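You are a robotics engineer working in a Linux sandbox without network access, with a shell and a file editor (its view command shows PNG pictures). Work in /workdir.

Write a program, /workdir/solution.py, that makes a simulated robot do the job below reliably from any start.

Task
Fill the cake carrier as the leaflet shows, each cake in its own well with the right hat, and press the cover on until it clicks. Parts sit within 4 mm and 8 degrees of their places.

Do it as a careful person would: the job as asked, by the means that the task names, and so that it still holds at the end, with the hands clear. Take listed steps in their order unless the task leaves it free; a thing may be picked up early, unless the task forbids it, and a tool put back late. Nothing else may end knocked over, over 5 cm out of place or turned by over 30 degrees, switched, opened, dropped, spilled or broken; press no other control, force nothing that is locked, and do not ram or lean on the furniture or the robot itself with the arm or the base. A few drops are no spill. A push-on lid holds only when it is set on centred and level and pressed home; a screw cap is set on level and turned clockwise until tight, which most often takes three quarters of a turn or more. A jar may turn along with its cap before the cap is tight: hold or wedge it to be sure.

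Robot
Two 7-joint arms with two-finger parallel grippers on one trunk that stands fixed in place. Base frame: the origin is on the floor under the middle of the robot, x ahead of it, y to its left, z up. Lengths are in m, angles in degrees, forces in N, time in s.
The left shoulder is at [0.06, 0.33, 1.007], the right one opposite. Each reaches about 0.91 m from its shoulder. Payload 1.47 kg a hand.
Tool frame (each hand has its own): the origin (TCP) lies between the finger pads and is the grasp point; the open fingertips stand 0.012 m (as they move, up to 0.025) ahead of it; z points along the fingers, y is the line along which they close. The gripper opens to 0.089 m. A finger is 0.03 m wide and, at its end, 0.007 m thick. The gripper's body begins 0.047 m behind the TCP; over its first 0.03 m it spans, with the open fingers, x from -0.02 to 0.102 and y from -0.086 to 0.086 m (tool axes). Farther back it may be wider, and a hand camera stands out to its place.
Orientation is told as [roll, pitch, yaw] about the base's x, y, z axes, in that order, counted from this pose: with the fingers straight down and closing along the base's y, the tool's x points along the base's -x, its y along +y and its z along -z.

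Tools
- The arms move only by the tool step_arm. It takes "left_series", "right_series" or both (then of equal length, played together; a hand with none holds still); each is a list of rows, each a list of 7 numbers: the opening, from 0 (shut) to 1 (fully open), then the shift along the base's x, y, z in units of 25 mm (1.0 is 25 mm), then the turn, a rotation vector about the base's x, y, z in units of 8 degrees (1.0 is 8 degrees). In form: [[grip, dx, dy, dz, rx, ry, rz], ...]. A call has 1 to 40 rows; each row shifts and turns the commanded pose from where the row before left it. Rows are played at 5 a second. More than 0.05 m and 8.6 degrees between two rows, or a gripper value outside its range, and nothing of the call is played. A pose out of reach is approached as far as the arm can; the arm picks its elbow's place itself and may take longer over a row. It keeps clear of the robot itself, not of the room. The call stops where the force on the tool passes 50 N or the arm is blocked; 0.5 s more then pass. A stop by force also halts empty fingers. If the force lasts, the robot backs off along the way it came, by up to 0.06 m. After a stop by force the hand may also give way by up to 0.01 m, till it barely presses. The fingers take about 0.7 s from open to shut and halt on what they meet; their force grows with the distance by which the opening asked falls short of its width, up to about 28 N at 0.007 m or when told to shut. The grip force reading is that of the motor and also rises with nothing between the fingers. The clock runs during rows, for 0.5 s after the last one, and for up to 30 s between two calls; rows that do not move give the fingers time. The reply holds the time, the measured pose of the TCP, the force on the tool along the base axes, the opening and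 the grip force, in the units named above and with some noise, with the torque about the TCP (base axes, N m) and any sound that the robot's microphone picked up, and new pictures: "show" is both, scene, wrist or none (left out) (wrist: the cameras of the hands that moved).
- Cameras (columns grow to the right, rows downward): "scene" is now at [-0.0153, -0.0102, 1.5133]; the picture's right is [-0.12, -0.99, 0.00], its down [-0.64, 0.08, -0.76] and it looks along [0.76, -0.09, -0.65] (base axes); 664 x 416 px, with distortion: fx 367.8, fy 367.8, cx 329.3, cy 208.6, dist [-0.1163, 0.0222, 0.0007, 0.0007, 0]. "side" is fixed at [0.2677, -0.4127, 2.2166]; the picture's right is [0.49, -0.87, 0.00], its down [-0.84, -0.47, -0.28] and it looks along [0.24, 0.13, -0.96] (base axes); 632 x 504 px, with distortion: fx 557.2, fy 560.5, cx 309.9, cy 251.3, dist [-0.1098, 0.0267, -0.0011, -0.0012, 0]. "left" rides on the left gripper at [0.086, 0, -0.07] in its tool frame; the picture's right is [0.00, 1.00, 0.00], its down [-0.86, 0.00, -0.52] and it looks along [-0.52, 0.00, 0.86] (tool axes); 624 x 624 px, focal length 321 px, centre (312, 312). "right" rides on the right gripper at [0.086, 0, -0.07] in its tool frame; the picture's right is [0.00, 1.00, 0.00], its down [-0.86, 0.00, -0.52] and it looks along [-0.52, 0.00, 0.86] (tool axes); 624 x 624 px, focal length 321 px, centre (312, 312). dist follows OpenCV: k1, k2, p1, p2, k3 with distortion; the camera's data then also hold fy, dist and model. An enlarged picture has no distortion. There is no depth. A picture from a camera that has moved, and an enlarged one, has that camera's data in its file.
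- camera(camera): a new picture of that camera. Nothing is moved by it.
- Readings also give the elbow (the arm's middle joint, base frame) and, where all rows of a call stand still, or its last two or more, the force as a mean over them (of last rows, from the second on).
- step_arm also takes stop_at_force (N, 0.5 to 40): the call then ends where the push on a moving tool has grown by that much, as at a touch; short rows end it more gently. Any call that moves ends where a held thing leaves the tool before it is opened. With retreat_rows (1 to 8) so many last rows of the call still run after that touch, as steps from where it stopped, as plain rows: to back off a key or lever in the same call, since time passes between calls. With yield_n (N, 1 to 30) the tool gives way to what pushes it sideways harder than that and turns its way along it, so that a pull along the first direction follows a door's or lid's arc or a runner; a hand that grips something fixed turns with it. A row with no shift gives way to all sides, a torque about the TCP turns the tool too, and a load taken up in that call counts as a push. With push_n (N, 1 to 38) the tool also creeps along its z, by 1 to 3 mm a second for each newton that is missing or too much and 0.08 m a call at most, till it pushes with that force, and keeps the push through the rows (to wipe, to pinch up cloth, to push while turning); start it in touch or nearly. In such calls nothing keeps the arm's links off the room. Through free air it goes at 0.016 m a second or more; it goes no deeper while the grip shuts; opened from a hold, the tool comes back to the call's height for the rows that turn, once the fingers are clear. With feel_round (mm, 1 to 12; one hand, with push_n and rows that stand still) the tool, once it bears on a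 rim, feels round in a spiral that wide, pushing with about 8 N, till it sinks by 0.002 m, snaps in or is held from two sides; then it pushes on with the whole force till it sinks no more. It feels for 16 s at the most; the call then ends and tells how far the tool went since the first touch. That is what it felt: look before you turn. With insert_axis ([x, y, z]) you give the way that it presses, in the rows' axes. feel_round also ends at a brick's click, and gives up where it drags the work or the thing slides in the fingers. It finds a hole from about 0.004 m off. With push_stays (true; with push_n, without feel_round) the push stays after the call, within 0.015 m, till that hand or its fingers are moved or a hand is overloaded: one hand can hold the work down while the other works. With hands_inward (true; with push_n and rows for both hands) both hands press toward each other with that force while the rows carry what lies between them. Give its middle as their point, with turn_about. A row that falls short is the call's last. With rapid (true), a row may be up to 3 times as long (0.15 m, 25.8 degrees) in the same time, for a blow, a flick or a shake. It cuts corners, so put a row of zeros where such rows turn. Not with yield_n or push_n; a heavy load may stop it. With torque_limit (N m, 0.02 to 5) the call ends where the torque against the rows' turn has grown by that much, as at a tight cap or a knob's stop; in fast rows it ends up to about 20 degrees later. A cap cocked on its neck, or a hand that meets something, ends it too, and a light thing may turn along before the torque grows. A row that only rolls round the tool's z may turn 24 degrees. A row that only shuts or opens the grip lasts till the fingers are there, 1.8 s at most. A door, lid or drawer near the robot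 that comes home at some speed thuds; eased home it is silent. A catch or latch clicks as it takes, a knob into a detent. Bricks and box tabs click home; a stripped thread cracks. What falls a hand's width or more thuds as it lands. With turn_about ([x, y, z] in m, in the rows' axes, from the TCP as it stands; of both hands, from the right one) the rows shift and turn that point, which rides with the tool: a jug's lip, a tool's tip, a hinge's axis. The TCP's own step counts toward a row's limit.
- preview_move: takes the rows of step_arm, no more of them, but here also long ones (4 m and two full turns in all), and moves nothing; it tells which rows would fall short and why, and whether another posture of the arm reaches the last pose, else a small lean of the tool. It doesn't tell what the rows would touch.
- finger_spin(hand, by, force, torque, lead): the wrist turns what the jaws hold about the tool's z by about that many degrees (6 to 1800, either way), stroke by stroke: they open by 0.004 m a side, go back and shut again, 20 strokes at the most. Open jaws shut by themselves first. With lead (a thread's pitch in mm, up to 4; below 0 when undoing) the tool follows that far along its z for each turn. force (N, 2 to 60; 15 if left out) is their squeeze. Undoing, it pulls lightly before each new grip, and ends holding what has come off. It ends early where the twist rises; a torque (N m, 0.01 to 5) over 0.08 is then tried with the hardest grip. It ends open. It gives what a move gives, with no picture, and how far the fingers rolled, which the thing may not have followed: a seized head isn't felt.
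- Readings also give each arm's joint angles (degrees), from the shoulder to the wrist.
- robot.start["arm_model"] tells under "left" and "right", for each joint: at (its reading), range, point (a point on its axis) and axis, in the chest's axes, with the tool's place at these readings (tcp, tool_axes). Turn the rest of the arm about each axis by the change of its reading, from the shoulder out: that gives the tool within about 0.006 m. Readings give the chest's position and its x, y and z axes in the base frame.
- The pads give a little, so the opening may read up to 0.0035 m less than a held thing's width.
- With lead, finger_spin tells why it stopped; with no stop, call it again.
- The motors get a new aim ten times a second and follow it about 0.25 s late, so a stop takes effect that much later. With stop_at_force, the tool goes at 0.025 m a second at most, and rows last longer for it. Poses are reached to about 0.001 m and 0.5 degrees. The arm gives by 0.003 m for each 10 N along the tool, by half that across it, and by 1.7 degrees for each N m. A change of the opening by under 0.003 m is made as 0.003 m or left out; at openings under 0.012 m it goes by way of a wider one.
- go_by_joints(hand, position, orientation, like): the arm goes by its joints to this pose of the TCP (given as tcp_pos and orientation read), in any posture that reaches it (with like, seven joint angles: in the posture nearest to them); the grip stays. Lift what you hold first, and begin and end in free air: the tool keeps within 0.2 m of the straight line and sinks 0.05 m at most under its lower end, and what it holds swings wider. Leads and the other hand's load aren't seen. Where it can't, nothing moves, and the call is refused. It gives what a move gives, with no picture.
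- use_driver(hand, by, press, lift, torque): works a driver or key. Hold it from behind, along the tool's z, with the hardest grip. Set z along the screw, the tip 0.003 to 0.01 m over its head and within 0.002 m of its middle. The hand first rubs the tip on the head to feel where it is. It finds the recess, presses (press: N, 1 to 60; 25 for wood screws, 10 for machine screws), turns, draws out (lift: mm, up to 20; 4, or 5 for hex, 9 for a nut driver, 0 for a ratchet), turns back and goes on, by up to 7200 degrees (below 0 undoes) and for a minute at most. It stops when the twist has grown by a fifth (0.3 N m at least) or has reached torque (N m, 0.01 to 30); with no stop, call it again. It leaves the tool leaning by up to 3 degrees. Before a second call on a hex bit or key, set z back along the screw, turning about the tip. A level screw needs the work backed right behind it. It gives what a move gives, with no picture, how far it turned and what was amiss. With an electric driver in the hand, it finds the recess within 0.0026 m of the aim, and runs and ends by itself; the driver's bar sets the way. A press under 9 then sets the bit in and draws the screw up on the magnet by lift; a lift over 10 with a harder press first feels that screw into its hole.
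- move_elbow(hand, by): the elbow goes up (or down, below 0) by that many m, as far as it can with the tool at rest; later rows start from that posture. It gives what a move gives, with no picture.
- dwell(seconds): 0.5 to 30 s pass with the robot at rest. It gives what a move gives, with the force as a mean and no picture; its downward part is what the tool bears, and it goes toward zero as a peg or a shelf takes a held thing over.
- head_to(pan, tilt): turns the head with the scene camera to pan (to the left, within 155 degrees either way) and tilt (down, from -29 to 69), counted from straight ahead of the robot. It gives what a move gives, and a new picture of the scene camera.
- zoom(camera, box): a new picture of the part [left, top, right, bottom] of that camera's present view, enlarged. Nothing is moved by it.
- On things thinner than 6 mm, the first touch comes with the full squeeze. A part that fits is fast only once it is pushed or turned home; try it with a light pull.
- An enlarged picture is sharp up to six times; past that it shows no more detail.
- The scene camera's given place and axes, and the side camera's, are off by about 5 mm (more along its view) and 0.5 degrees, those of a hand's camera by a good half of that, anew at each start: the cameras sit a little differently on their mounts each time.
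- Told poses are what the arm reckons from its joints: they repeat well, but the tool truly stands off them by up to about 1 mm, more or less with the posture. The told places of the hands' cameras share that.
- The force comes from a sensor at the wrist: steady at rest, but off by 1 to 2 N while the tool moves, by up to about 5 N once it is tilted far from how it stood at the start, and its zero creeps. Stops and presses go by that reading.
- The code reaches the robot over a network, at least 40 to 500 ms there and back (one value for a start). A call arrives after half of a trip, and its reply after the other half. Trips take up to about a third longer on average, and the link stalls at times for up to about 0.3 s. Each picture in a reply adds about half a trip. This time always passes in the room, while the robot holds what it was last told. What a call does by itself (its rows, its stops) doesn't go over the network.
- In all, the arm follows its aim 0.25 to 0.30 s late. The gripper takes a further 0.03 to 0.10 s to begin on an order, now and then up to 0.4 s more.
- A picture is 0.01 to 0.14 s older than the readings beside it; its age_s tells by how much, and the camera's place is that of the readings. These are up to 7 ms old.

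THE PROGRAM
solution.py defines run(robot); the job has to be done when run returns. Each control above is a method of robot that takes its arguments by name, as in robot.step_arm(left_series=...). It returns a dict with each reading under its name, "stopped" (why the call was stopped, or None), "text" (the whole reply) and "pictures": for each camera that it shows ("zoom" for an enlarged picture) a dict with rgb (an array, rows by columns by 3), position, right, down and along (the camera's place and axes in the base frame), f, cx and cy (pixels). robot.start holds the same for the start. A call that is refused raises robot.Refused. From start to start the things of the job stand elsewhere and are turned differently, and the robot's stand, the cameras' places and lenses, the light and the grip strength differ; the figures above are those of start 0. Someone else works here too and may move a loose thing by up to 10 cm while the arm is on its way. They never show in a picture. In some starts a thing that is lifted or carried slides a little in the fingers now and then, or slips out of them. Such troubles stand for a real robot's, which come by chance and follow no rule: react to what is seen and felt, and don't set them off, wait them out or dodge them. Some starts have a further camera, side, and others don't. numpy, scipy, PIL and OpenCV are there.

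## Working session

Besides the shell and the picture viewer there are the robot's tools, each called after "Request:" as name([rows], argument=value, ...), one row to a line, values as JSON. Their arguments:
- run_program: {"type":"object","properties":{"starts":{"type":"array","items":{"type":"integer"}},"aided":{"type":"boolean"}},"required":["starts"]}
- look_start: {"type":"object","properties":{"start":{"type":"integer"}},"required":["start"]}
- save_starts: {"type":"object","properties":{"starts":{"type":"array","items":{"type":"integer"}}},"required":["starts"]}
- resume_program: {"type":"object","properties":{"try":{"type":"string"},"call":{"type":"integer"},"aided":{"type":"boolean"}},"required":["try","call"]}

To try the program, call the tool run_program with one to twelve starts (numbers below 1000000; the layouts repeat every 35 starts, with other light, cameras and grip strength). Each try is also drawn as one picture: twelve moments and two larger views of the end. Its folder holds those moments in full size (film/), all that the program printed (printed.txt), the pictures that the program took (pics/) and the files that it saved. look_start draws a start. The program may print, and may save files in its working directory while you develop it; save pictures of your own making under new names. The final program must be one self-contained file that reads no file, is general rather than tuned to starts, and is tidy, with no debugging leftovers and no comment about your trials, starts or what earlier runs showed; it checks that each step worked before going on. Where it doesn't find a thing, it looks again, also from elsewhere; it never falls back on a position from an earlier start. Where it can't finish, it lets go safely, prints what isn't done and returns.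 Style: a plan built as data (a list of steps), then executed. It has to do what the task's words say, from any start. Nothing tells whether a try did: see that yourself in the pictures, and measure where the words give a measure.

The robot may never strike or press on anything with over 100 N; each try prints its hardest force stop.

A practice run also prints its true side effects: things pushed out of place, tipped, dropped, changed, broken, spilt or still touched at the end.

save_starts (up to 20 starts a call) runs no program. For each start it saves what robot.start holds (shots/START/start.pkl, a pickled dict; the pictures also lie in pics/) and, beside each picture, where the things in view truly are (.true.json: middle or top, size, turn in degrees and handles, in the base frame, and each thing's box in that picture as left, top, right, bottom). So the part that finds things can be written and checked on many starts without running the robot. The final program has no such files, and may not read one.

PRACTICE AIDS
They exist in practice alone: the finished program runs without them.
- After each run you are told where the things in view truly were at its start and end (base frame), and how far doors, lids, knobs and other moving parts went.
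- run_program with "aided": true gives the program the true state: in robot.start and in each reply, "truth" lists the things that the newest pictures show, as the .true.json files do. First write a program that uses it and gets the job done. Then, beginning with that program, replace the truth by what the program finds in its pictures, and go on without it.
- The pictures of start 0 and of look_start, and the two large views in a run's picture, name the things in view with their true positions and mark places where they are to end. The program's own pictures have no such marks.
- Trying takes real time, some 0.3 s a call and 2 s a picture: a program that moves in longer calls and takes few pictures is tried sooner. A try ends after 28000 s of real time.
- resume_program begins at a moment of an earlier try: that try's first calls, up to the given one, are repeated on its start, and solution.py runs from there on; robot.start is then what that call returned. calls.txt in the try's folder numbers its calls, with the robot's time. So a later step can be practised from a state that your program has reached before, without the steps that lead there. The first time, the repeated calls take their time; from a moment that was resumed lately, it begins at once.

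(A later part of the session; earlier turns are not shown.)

Request:
run_program(starts=[2,8,5,6,7,9,10,11], aided=true)

```text
start 2: the program ran to its end; ended at 1415 s after 713 calls; force stops 0; side effects: none; picture: runs/021_start2/film.png
truly, at the start (base frame, m): teal carrier base middle [0.582, -0.187, 0.751], turned -9.0 degrees; white six well insert middle [0.69, 0.099, 0.761], turned -93.0 degrees; lemon bite cake middle [0.537, 0.111, 0.767], turned -95.0 degrees; blue hat pick middle [0.455, -0.67, 0.75], turned 116.0 degrees; red velvet bite cake middle [0.524, 0.329, 0.763], turned -114.0 degrees; green hat pick middle [0.387, -0.433, 0.751], turned 108.0 degrees; chocolate bite cake middle [0.74, 0.267, 0.763], turned -161.0 degrees; pink hat pick middle [0.41, -0.331, 0.751], turned -171.0 degrees; chocolate bite cake middle [0.546, -0.013, 0.767], turned 3.0 degrees; pink hat pick middle [0.497, -0.357, 0.751], turned 175.0 degrees; red velvet bite cake middle [0.421, 0.045, 0.767], turned 15.0 degrees; green hat pick middle [0.77, -0.351, 0.75], turned -128.0 degrees; lemon bite cake middle [0.455, 0.117, 0.767], turned -95.0 degrees; blue hat pick middle [0.501, -0.562, 0.75], turned 81.0 degrees; clear carrier cover middle [0.675, -0.528, 0.811], turned -42.0 degrees; pick block middle [0.439, -0.464, 0.752], turned -95.0 degrees
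truly, at the end (base frame, m): teal carrier base middle [0.583, -0.185, 0.751], turned -9.0 degrees; white six well insert middle [0.583, -0.184, 0.765], turned -9.0 degrees; lemon bite cake middle [0.664, -0.156, 0.767], turned -123.0 degrees; blue hat pick middle [0.664, -0.156, 0.806], turned 167.0 degrees; red velvet bite cake middle [0.589, -0.144, 0.767], turned 152.0 degrees; green hat pick middle [0.577, -0.222, 0.806], turned 123.0 degrees; chocolate bite cake middle [0.515, -0.133, 0.767], turned 137.0 degrees; pink hat pick middle [0.514, -0.132, 0.806], turned -110.0 degrees; chocolate bite cake middle [0.652, -0.235, 0.767], turned -61.0 degrees; pink hat pick middle [0.651, -0.235, 0.806], turned -161.0 degrees; red velvet bite cake middle [0.576, -0.222, 0.767], turned 38.0 degrees; green hat pick middle [0.589, -0.144, 0.806], turned -8.0 degrees; lemon bite cake middle [0.502, -0.212, 0.767], turned -119.0 degrees; blue hat pick middle [0.502, -0.213, 0.806], turned 106.0 degrees; clear carrier cover middle [0.583, -0.185, 0.815], turned -9.0 degrees; pick block middle [0.439, -0.464, 0.752], turned -95.0 degrees
[48 95s] the grip on the insert missed
[293 566s] the blue hat does not go into its place
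[393 757s] the blue hat does not go into its place
[712 1415s] The carrier is filled and its cover has clicked home.
calls 712 sim 1415s real 1483s cpu 96s

start 8: the program ran to its end; ended at 1117 s after 563 calls; force stops 0; side effects: none; picture: runs/021_start8/film.png
truly, at the start (base frame, m): teal carrier base middle [0.599, -0.162, 0.751], turned 157.0 degrees; white six well insert middle [0.735, 0.137, 0.761], turned -87.0 degrees; lemon bite cake middle [0.579, 0.175, 0.767], turned -92.0 degrees; blue hat pick middle [0.634, -0.391, 0.751], turned 94.0 degrees; red velvet bite cake middle [0.526, 0.363, 0.763], turned -70.0 degrees; green hat pick middle [0.58, -0.546, 0.751], turned -55.0 degrees; chocolate bite cake middle [0.63, 0.323, 0.765], turned -6.0 degrees; pink hat pick middle [0.452, -0.377, 0.75], turned -136.0 degrees; chocolate bite cake middle [0.576, 0.087, 0.767], turned -92.0 degrees; pink hat pick middle [0.581, -0.352, 0.751], turned 112.0 degrees; red velvet bite cake middle [0.494, 0.09, 0.767], turned -92.0 degrees; green hat pick middle [0.413, -0.398, 0.75], turned 117.0 degrees; lemon bite cake middle [0.483, 0.191, 0.767], turned -12.0 degrees; blue hat pick middle [0.545, -0.288, 0.75], turned 28.0 degrees; clear carrier cover middle [0.852, -0.465, 0.811], turned 7.0 degrees; pick block middle [0.484, -0.445, 0.752], turned -93.0 degrees
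truly, at the end (base frame, m): teal carrier base middle [0.599, -0.162, 0.751], turned 157.0 degrees; white six well insert middle [0.599, -0.163, 0.765], turned -23.0 degrees; lemon bite cake middle [0.685, -0.155, 0.767], turned -152.0 degrees; blue hat pick middle [0.634, -0.39, 0.75], turned 95.0 degrees; red velvet bite cake middle [0.614, -0.126, 0.767], turned 178.0 degrees; green hat pick middle [0.58, -0.546, 0.751], turned -55.0 degrees; chocolate bite cake middle [0.544, -0.097, 0.767], turned -25.0 degrees; pink hat pick middle [0.452, -0.377, 0.75], turned -136.0 degrees; chocolate bite cake middle [0.654, -0.23, 0.767], turned -106.0 degrees; pink hat pick middle [0.581, -0.352, 0.751], turned 112.0 degrees; red velvet bite cake middle [0.583, -0.199, 0.767], turned -82.0 degrees; green hat pick middle [0.413, -0.398, 0.75], turned 117.0 degrees; lemon bite cake middle [0.513, -0.171, 0.767], turned -49.0 degrees; blue hat pick middle [0.545, -0.288, 0.75], turned 28.0 degrees; clear carrier cover middle [0.852, -0.465, 0.811], turned 7.0 degrees; small baking sheet middle [0.538, 0.176, 0.742], turned -92.0 degrees
[136 263s] the right arm refused a move: it found no way there; nothing moved
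[179 354s] no free way for the right arm
[179 354s] no free way for the right arm
[352 712s] the blue hat does not go into its place
[448 896s] the blue hat does not go into its place
[548 1091s] the blue hat does not go into its place
[559 1117s] Not in place: blue hat, pink hat, green hat, green hat, pink hat, blue hat, cover
calls 559 sim 1117s real 1212s cpu 143s

start 5: the program ran to its end; ended at 1293 s after 618 calls; force stops 0; side effects: none; picture: runs/021_start5/film.png
truly, at the start (base frame, m): teal carrier base middle [0.726, -0.09, 0.751], turned -91.0 degrees; white six well insert middle [0.815, 0.236, 0.761], turned 87.0 degrees; lemon bite cake middle [0.679, 0.207, 0.767], turned -94.0 degrees; blue hat pick middle [0.538, -0.141, 0.751], turned 15.0 degrees; red velvet bite cake middle [0.596, 0.362, 0.765], turned -124.0 degrees; green hat pick middle [0.508, -0.414, 0.751], turned -142.0 degrees; chocolate bite cake middle [0.686, 0.295, 0.767], turned -94.0 degrees; pink hat pick middle [0.608, -0.015, 0.751], turned -37.0 degrees; chocolate bite cake middle [0.656, 0.12, 0.767], turned -8.0 degrees; pink hat pick middle [0.496, -0.525, 0.751], turned 57.0 degrees; red velvet bite cake middle [0.59, 0.126, 0.767], turned -94.0 degrees; green hat pick middle [0.642, -0.601, 0.751], turned -171.0 degrees; lemon bite cake middle [0.556, 0.223, 0.766], turned -138.0 degrees; blue hat pick middle [0.602, -0.153, 0.75], turned -137.0 degrees; clear carrier cover middle [0.838, -0.448, 0.811], turned 57.0 degrees; pick block middle [0.564, -0.387, 0.752], turned -94.0 degrees
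truly, at the end (base frame, m): teal carrier base middle [0.725, -0.09, 0.751], turned -92.0 degrees; white six well insert middle [0.725, -0.09, 0.765], turned 89.0 degrees; lemon bite cake middle [0.687, -0.012, 0.767], turned -63.0 degrees; blue hat pick middle [0.762, -0.167, 0.806], turned -67.0 degrees; red velvet bite cake middle [0.686, -0.088, 0.767], turned -149.0 degrees; green hat pick middle [0.686, -0.088, 0.806], turned -63.0 degrees; chocolate bite cake middle [0.767, -0.014, 0.767], turned -133.0 degrees; pink hat pick middle [0.683, -0.164, 0.806], turned -110.0 degrees; chocolate bite cake middle [0.683, -0.164, 0.767], turned -73.0 degrees; pink hat pick middle [0.767, -0.015, 0.806], turned 95.0 degrees; red velvet bite cake middle [0.764, -0.091, 0.767], turned -107.0 degrees; green hat pick middle [0.764, -0.091, 0.806], turned -8.0 degrees; lemon bite cake middle [0.763, -0.167, 0.767], turned -145.0 degrees; blue hat pick middle [0.687, -0.011, 0.806], turned -97.0 degrees; clear carrier cover middle [0.838, -0.428, 0.811], turned 90.0 degrees; pick block middle [0.564, -0.387, 0.752], turned -94.0 degrees
[382 801s] the grip on the cover missed
[409 856s] the grip on the cover missed
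[466 976s] the cover does not go into its place
[497 1042s] the cover does not go into its place
[528 1106s] the cover does not go into its place
[559 1169s] the cover does not go into its place
[589 1232s] the grip on the cover missed
[616 1288s] the grip on the cover missed
[618 1292s] Not in place: cover
calls 618 sim 1292s real 1310s cpu 75s

start 6: the program ran to its end; ended at 349 s after 184 calls; force stops 0; side effects: none; picture: runs/021_start6/film.png
truly, at the start (base frame, m): teal carrier base middle [0.625, -0.177, 0.751], turned -95.0 degrees; white six well insert middle [0.737, 0.141, 0.761], turned -93.0 degrees; lemon bite cake middle [0.604, 0.128, 0.767], turned -95.0 degrees; blue hat pick middle [0.509, -0.379, 0.78], turned -171.0 degrees; red velvet bite cake middle [0.504, 0.212, 0.767], turned -120.0 degrees; green hat pick middle [0.445, -0.615, 0.757], turned 158.0 degrees; chocolate bite cake middle [0.611, 0.215, 0.767], turned -95.0 degrees; pink hat pick middle [0.639, -0.701, 0.75], turned 155.0 degrees; chocolate bite cake middle [0.596, 0.04, 0.767], turned -95.0 degrees; pink hat pick middle [0.717, -0.277, 0.758], turned 107.0 degrees; red velvet bite cake middle [0.487, -0.035, 0.763], turned 102.0 degrees; green hat pick middle [0.418, -0.421, 0.751], turned -44.0 degrees; lemon bite cake middle [0.522, 0.135, 0.767], turned -95.0 degrees; blue hat pick middle [0.786, -0.38, 0.751], turned 60.0 degrees; clear carrier cover middle [0.647, -0.471, 0.811], turned -97.0 degrees; pick block middle [0.491, -0.451, 0.752], turned -101.0 degrees
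truly, at the end (base frame, m): teal carrier base middle [0.625, -0.177, 0.751], turned -95.0 degrees; white six well insert middle [0.737, 0.141, 0.761], turned -93.0 degrees; lemon bite cake middle [0.604, 0.128, 0.767], turned -95.0 degrees; blue hat pick middle [0.509, -0.379, 0.78], turned -171.0 degrees; red velvet bite cake middle [0.504, 0.212, 0.767], turned -120.0 degrees; green hat pick middle [0.445, -0.615, 0.757], turned 158.0 degrees; chocolate bite cake middle [0.611, 0.215, 0.767], turned -95.0 degrees; pink hat pick middle [0.639, -0.701, 0.75], turned 155.0 degrees; chocolate bite cake middle [0.596, 0.04, 0.767], turned -95.0 degrees; pink hat pick middle [0.717, -0.277, 0.758], turned 107.0 degrees; red velvet bite cake middle [0.487, -0.035, 0.763], turned 102.0 degrees; green hat pick middle [0.418, -0.421, 0.751], turned -44.0 degrees; lemon bite cake middle [0.522, 0.135, 0.767], turned -95.0 degrees; blue hat pick middle [0.786, -0.38, 0.751], turned 60.0 degrees; clear carrier cover middle [0.647, -0.471, 0.811], turned -97.0 degrees; pick block middle [0.491, -0.451, 0.752], turned -101.0 degrees
[39 75s] there is no way to take the pink hat
[75 143s] there is no way to take the pink hat
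[111 209s] there is no way to take the pink hat
[147 276s] there is no way to take the pink hat
[183 345s] there is no way to take the pink hat
[184 349s] Not in place: insert, lemon cake, red velvet cake, chocolate cake, chocolate cake, red velvet cake, lemon cake, pink hat, green hat, blue hat, blue hat, green hat, pink hat, cover
calls 184 sim 349s real 352s cpu 63s

start 7: the program ran to its end; ended at 1099 s after 489 calls; force stops 0; side effects: none; picture: runs/021_start7/film.png
truly, at the start (base frame, m): teal carrier base middle [0.673, 0.038, 0.751], turned 25.0 degrees; white six well insert middle [0.744, 0.359, 0.761], turned -87.0 degrees; lemon bite cake middle [0.585, 0.352, 0.767], turned -78.0 degrees; blue hat pick middle [0.693, -0.17, 0.75], turned -174.0 degrees; red velvet bite cake middle [0.486, 0.421, 0.767], turned -78.0 degrees; green hat pick middle [0.661, -0.371, 0.75], turned 147.0 degrees; chocolate bite cake middle [0.599, 0.524, 0.763], turned 141.0 degrees; pink hat pick middle [0.53, -0.369, 0.751], turned 162.0 degrees; chocolate bite cake middle [0.577, 0.275, 0.767], turned -157.0 degrees; pink hat pick middle [0.591, -0.457, 0.75], turned 61.0 degrees; red velvet bite cake middle [0.507, 0.228, 0.767], turned 30.0 degrees; green hat pick middle [0.537, -0.153, 0.751], turned -22.0 degrees; lemon bite cake middle [0.505, 0.335, 0.767], turned -78.0 degrees; blue hat pick middle [0.676, -0.3, 0.751], turned -153.0 degrees; clear carrier cover middle [0.854, -0.273, 0.811], turned -8.0 degrees; pick block middle [0.604, -0.273, 0.752], turned -84.0 degrees
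truly, at the end (base frame, m): teal carrier base middle [0.676, 0.04, 0.751], turned 25.0 degrees; white six well insert middle [0.677, 0.039, 0.765], turned -155.0 degrees; lemon bite cake middle [0.627, -0.03, 0.767], turned -101.0 degrees; blue hat pick middle [0.627, -0.03, 0.806], turned -42.0 degrees; red velvet bite cake middle [0.695, 0.002, 0.767], turned -160.0 degrees; green hat pick middle [0.696, 0.003, 0.806], turned -72.0 degrees; chocolate bite cake middle [0.762, 0.037, 0.767], turned 81.0 degrees; pink hat pick middle [0.763, 0.037, 0.806], turned -53.0 degrees; chocolate bite cake middle [0.592, 0.043, 0.767], turned -169.0 degrees; pink hat pick middle [0.593, 0.043, 0.806], turned 25.0 degrees; red velvet bite cake middle [0.661, 0.075, 0.767], turned -34.0 degrees; green hat pick middle [0.662, 0.074, 0.806], turned -103.0 degrees; lemon bite cake middle [0.73, 0.107, 0.767], turned -63.0 degrees; blue hat pick middle [0.73, 0.107, 0.806], turned -132.0 degrees; clear carrier cover middle [0.676, 0.04, 0.815], turned 25.0 degrees; pick block middle [0.604, -0.273, 0.752], turned -84.0 degrees
[108 236s] the grip on the lemon cake missed
[488 1099s] The carrier is filled and its cover has clicked home.
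calls 488 sim 1099s real 1107s cpu 59s

start 9: the program ran to its end; ended at 917 s after 430 calls; force stops 0; side effects: none; picture: runs/021_start9/film.png
truly, at the start (base frame, m): teal carrier base middle [0.703, -0.053, 0.751], turned 168.0 degrees; white six well insert middle [0.797, 0.245, 0.761], turned -86.0 degrees; lemon bite cake middle [0.609, 0.257, 0.767], turned -87.0 degrees; blue hat pick middle [0.859, -0.49, 0.751], turned -96.0 degrees; red velvet bite cake middle [0.534, 0.399, 0.766], turned 142.0 degrees; green hat pick middle [0.525, -0.445, 0.751], turned -135.0 degrees; chocolate bite cake middle [0.613, 0.4, 0.766], turned 127.0 degrees; pink hat pick middle [0.538, -0.359, 0.759], turned -97.0 degrees; chocolate bite cake middle [0.615, 0.169, 0.767], turned -87.0 degrees; pink hat pick middle [0.496, -0.27, 0.75], turned 99.0 degrees; red velvet bite cake middle [0.506, 0.127, 0.767], turned -53.0 degrees; green hat pick middle [0.732, -0.526, 0.751], turned -168.0 degrees; lemon bite cake middle [0.527, 0.252, 0.767], turned -87.0 degrees; blue hat pick middle [0.661, -0.436, 0.75], turned -177.0 degrees; clear carrier cover middle [0.791, -0.335, 0.811], turned -176.0 degrees; small baking sheet middle [0.568, 0.255, 0.742], turned -87.0 degrees
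truly, at the end (base frame, m): teal carrier base middle [0.705, -0.051, 0.751], turned 167.0 degrees; white six well insert middle [0.706, -0.05, 0.765], turned 167.0 degrees; lemon bite cake middle [0.623, -0.072, 0.767], turned -121.0 degrees; blue hat pick middle [0.789, -0.027, 0.806], turned -132.0 degrees; red velvet bite cake middle [0.715, -0.011, 0.767], turned 34.0 degrees; green hat pick middle [0.716, -0.011, 0.806], turned -55.0 degrees; chocolate bite cake middle [0.641, 0.005, 0.767], turned 115.0 degrees; pink hat pick middle [0.772, -0.105, 0.806], turned -69.0 degrees; chocolate bite cake middle [0.772, -0.105, 0.767], turned -103.0 degrees; pink hat pick middle [0.642, 0.005, 0.806], turned 6.0 degrees; red velvet bite cake middle [0.697, -0.088, 0.767], turned -24.0 degrees; green hat pick middle [0.698, -0.089, 0.806], turned -1.0 degrees; lemon bite cake middle [0.789, -0.027, 0.767], turned -115.0 degrees; blue hat pick middle [0.624, -0.072, 0.806], turned 6.0 degrees; clear carrier cover middle [0.705, -0.051, 0.815], turned 167.0 degrees; small baking sheet middle [0.568, 0.255, 0.742], turned -87.0 degrees
[429 917s] The carrier is filled and its cover has clicked home.
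calls 429 sim 917s real 964s cpu 44s

start 10: the program ran to its end; ended at 855 s after 466 calls; force stops 0; side effects: none; picture: runs/021_start10/film.png
truly, at the start (base frame, m): teal carrier base middle [0.609, -0.043, 0.751], turned -93.0 degrees; white six well insert middle [0.709, 0.313, 0.761], turned 92.0 degrees; lemon bite cake middle [0.543, 0.302, 0.767], turned -93.0 degrees; blue hat pick middle [0.55, -0.535, 0.75], turned 74.0 degrees; red velvet bite cake middle [0.419, 0.427, 0.765], turned -68.0 degrees; green hat pick middle [0.6, -0.467, 0.75], turned -98.0 degrees; chocolate bite cake middle [0.548, 0.39, 0.767], turned -93.0 degrees; pink hat pick middle [0.459, 0.033, 0.751], turned 155.0 degrees; chocolate bite cake middle [0.538, 0.215, 0.767], turned -93.0 degrees; pink hat pick middle [0.49, 0.015, 0.751], turned 160.0 degrees; red velvet bite cake middle [0.453, 0.152, 0.765], turned 15.0 degrees; green hat pick middle [0.762, -0.129, 0.751], turned 24.0 degrees; lemon bite cake middle [0.461, 0.307, 0.767], turned -93.0 degrees; blue hat pick middle [0.474, -0.06, 0.75], turned -61.0 degrees; clear carrier cover middle [0.743, -0.351, 0.811], turned -174.0 degrees; small baking sheet middle [0.502, 0.305, 0.742], turned -93.0 degrees
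truly, at the end (base frame, m): teal carrier base middle [0.611, -0.041, 0.751], turned -93.0 degrees; white six well insert middle [0.612, -0.04, 0.765], turned 87.0 degrees; lemon bite cake middle [0.648, -0.119, 0.767], turned -128.0 degrees; blue hat pick middle [0.578, 0.038, 0.806], turned 20.0 degrees; red velvet bite cake middle [0.573, -0.039, 0.767], turned -87.0 degrees; green hat pick middle [0.574, -0.039, 0.806], turned -58.0 degrees; chocolate bite cake middle [0.568, -0.115, 0.767], turned -120.0 degrees; pink hat pick middle [0.657, 0.032, 0.806], turned -135.0 degrees; chocolate bite cake middle [0.656, 0.033, 0.767], turned -155.0 degrees; pink hat pick middle [0.569, -0.115, 0.806], turned -7.0 degrees; red velvet bite cake middle [0.653, -0.042, 0.767], turned -49.0 degrees; green hat pick middle [0.653, -0.042, 0.806], turned -58.0 degrees; lemon bite cake middle [0.577, 0.038, 0.767], turned -74.0 degrees; blue hat pick middle [0.649, -0.119, 0.806], turned 2.0 degrees; clear carrier cover middle [0.611, -0.041, 0.815], turned -93.0 degrees; pick block middle [0.534, -0.344, 0.752], turned -93.0 degrees
[44 82s] the grip on the insert missed
[465 855s] The carrier is filled and its cover has clicked home.
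calls 465 sim 855s real 913s cpu 61s

start 11: the program ran to its end; ended at 1075 s after 569 calls; force stops 0; side effects: none; picture: runs/021_start11/film.png
truly, at the start (base frame, m): teal carrier base middle [0.715, -0.021, 0.751], turned -15.0 degrees; white six well insert middle [0.83, 0.293, 0.761], turned -89.0 degrees; lemon bite cake middle [0.622, 0.287, 0.767], turned -86.0 degrees; blue hat pick middle [0.527, -0.131, 0.751], turned -176.0 degrees; red velvet bite cake middle [0.527, 0.429, 0.765], turned -164.0 degrees; green hat pick middle [0.513, -0.344, 0.75], turned 154.0 degrees; chocolate bite cake middle [0.634, 0.377, 0.767], turned -19.0 degrees; pink hat pick middle [0.697, -0.185, 0.751], turned -83.0 degrees; chocolate bite cake middle [0.628, 0.2, 0.767], turned -86.0 degrees; pink hat pick middle [0.62, -0.586, 0.75], turned 179.0 degrees; red velvet bite cake middle [0.547, 0.193, 0.767], turned -86.0 degrees; green hat pick middle [0.552, 0.002, 0.75], turned -122.0 degrees; lemon bite cake middle [0.54, 0.281, 0.767], turned -86.0 degrees; blue hat pick middle [0.539, -0.359, 0.76], turned -105.0 degrees; clear carrier cover middle [0.769, -0.419, 0.811], turned -102.0 degrees; pick block middle [0.58, -0.323, 0.752], turned -90.0 degrees
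truly, at the end (base frame, m): teal carrier base middle [0.714, -0.02, 0.751], turned -15.0 degrees; white six well insert middle [0.714, -0.02, 0.765], turned 165.0 degrees; lemon bite cake middle [0.63, -0.04, 0.767], turned -119.0 degrees; blue hat pick middle [0.798, -0.001, 0.806], turned -87.0 degrees; red velvet bite cake middle [0.724, 0.017, 0.767], turned 90.0 degrees; green hat pick middle [0.703, -0.059, 0.806], turned -140.0 degrees; chocolate bite cake middle [0.651, 0.038, 0.767], turned -13.0 degrees; pink hat pick middle [0.651, 0.038, 0.806], turned -129.0 degrees; chocolate bite cake middle [0.778, -0.078, 0.767], turned -106.0 degrees; pink hat pick middle [0.778, -0.077, 0.806], turned -46.0 degrees; red velvet bite cake middle [0.704, -0.059, 0.767], turned -69.0 degrees; green hat pick middle [0.724, 0.017, 0.806], turned -41.0 degrees; lemon bite cake middle [0.798, -0.001, 0.767], turned -110.0 degrees; blue hat pick middle [0.63, -0.04, 0.806], turned -72.0 degrees; clear carrier cover middle [0.768, -0.418, 0.811], turned -102.0 degrees; pick block middle [0.58, -0.323, 0.752], turned -90.0 degrees
[52 98s] the grip on the insert missed
[486 916s] the grip on the cover missed
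[513 966s] the grip on the cover missed
[540 1017s] the grip on the cover missed
[567 1070s] the grip on the cover missed
[569 1075s] Not in place: cover
calls 569 sim 1075s real 1050s cpu 80s
```

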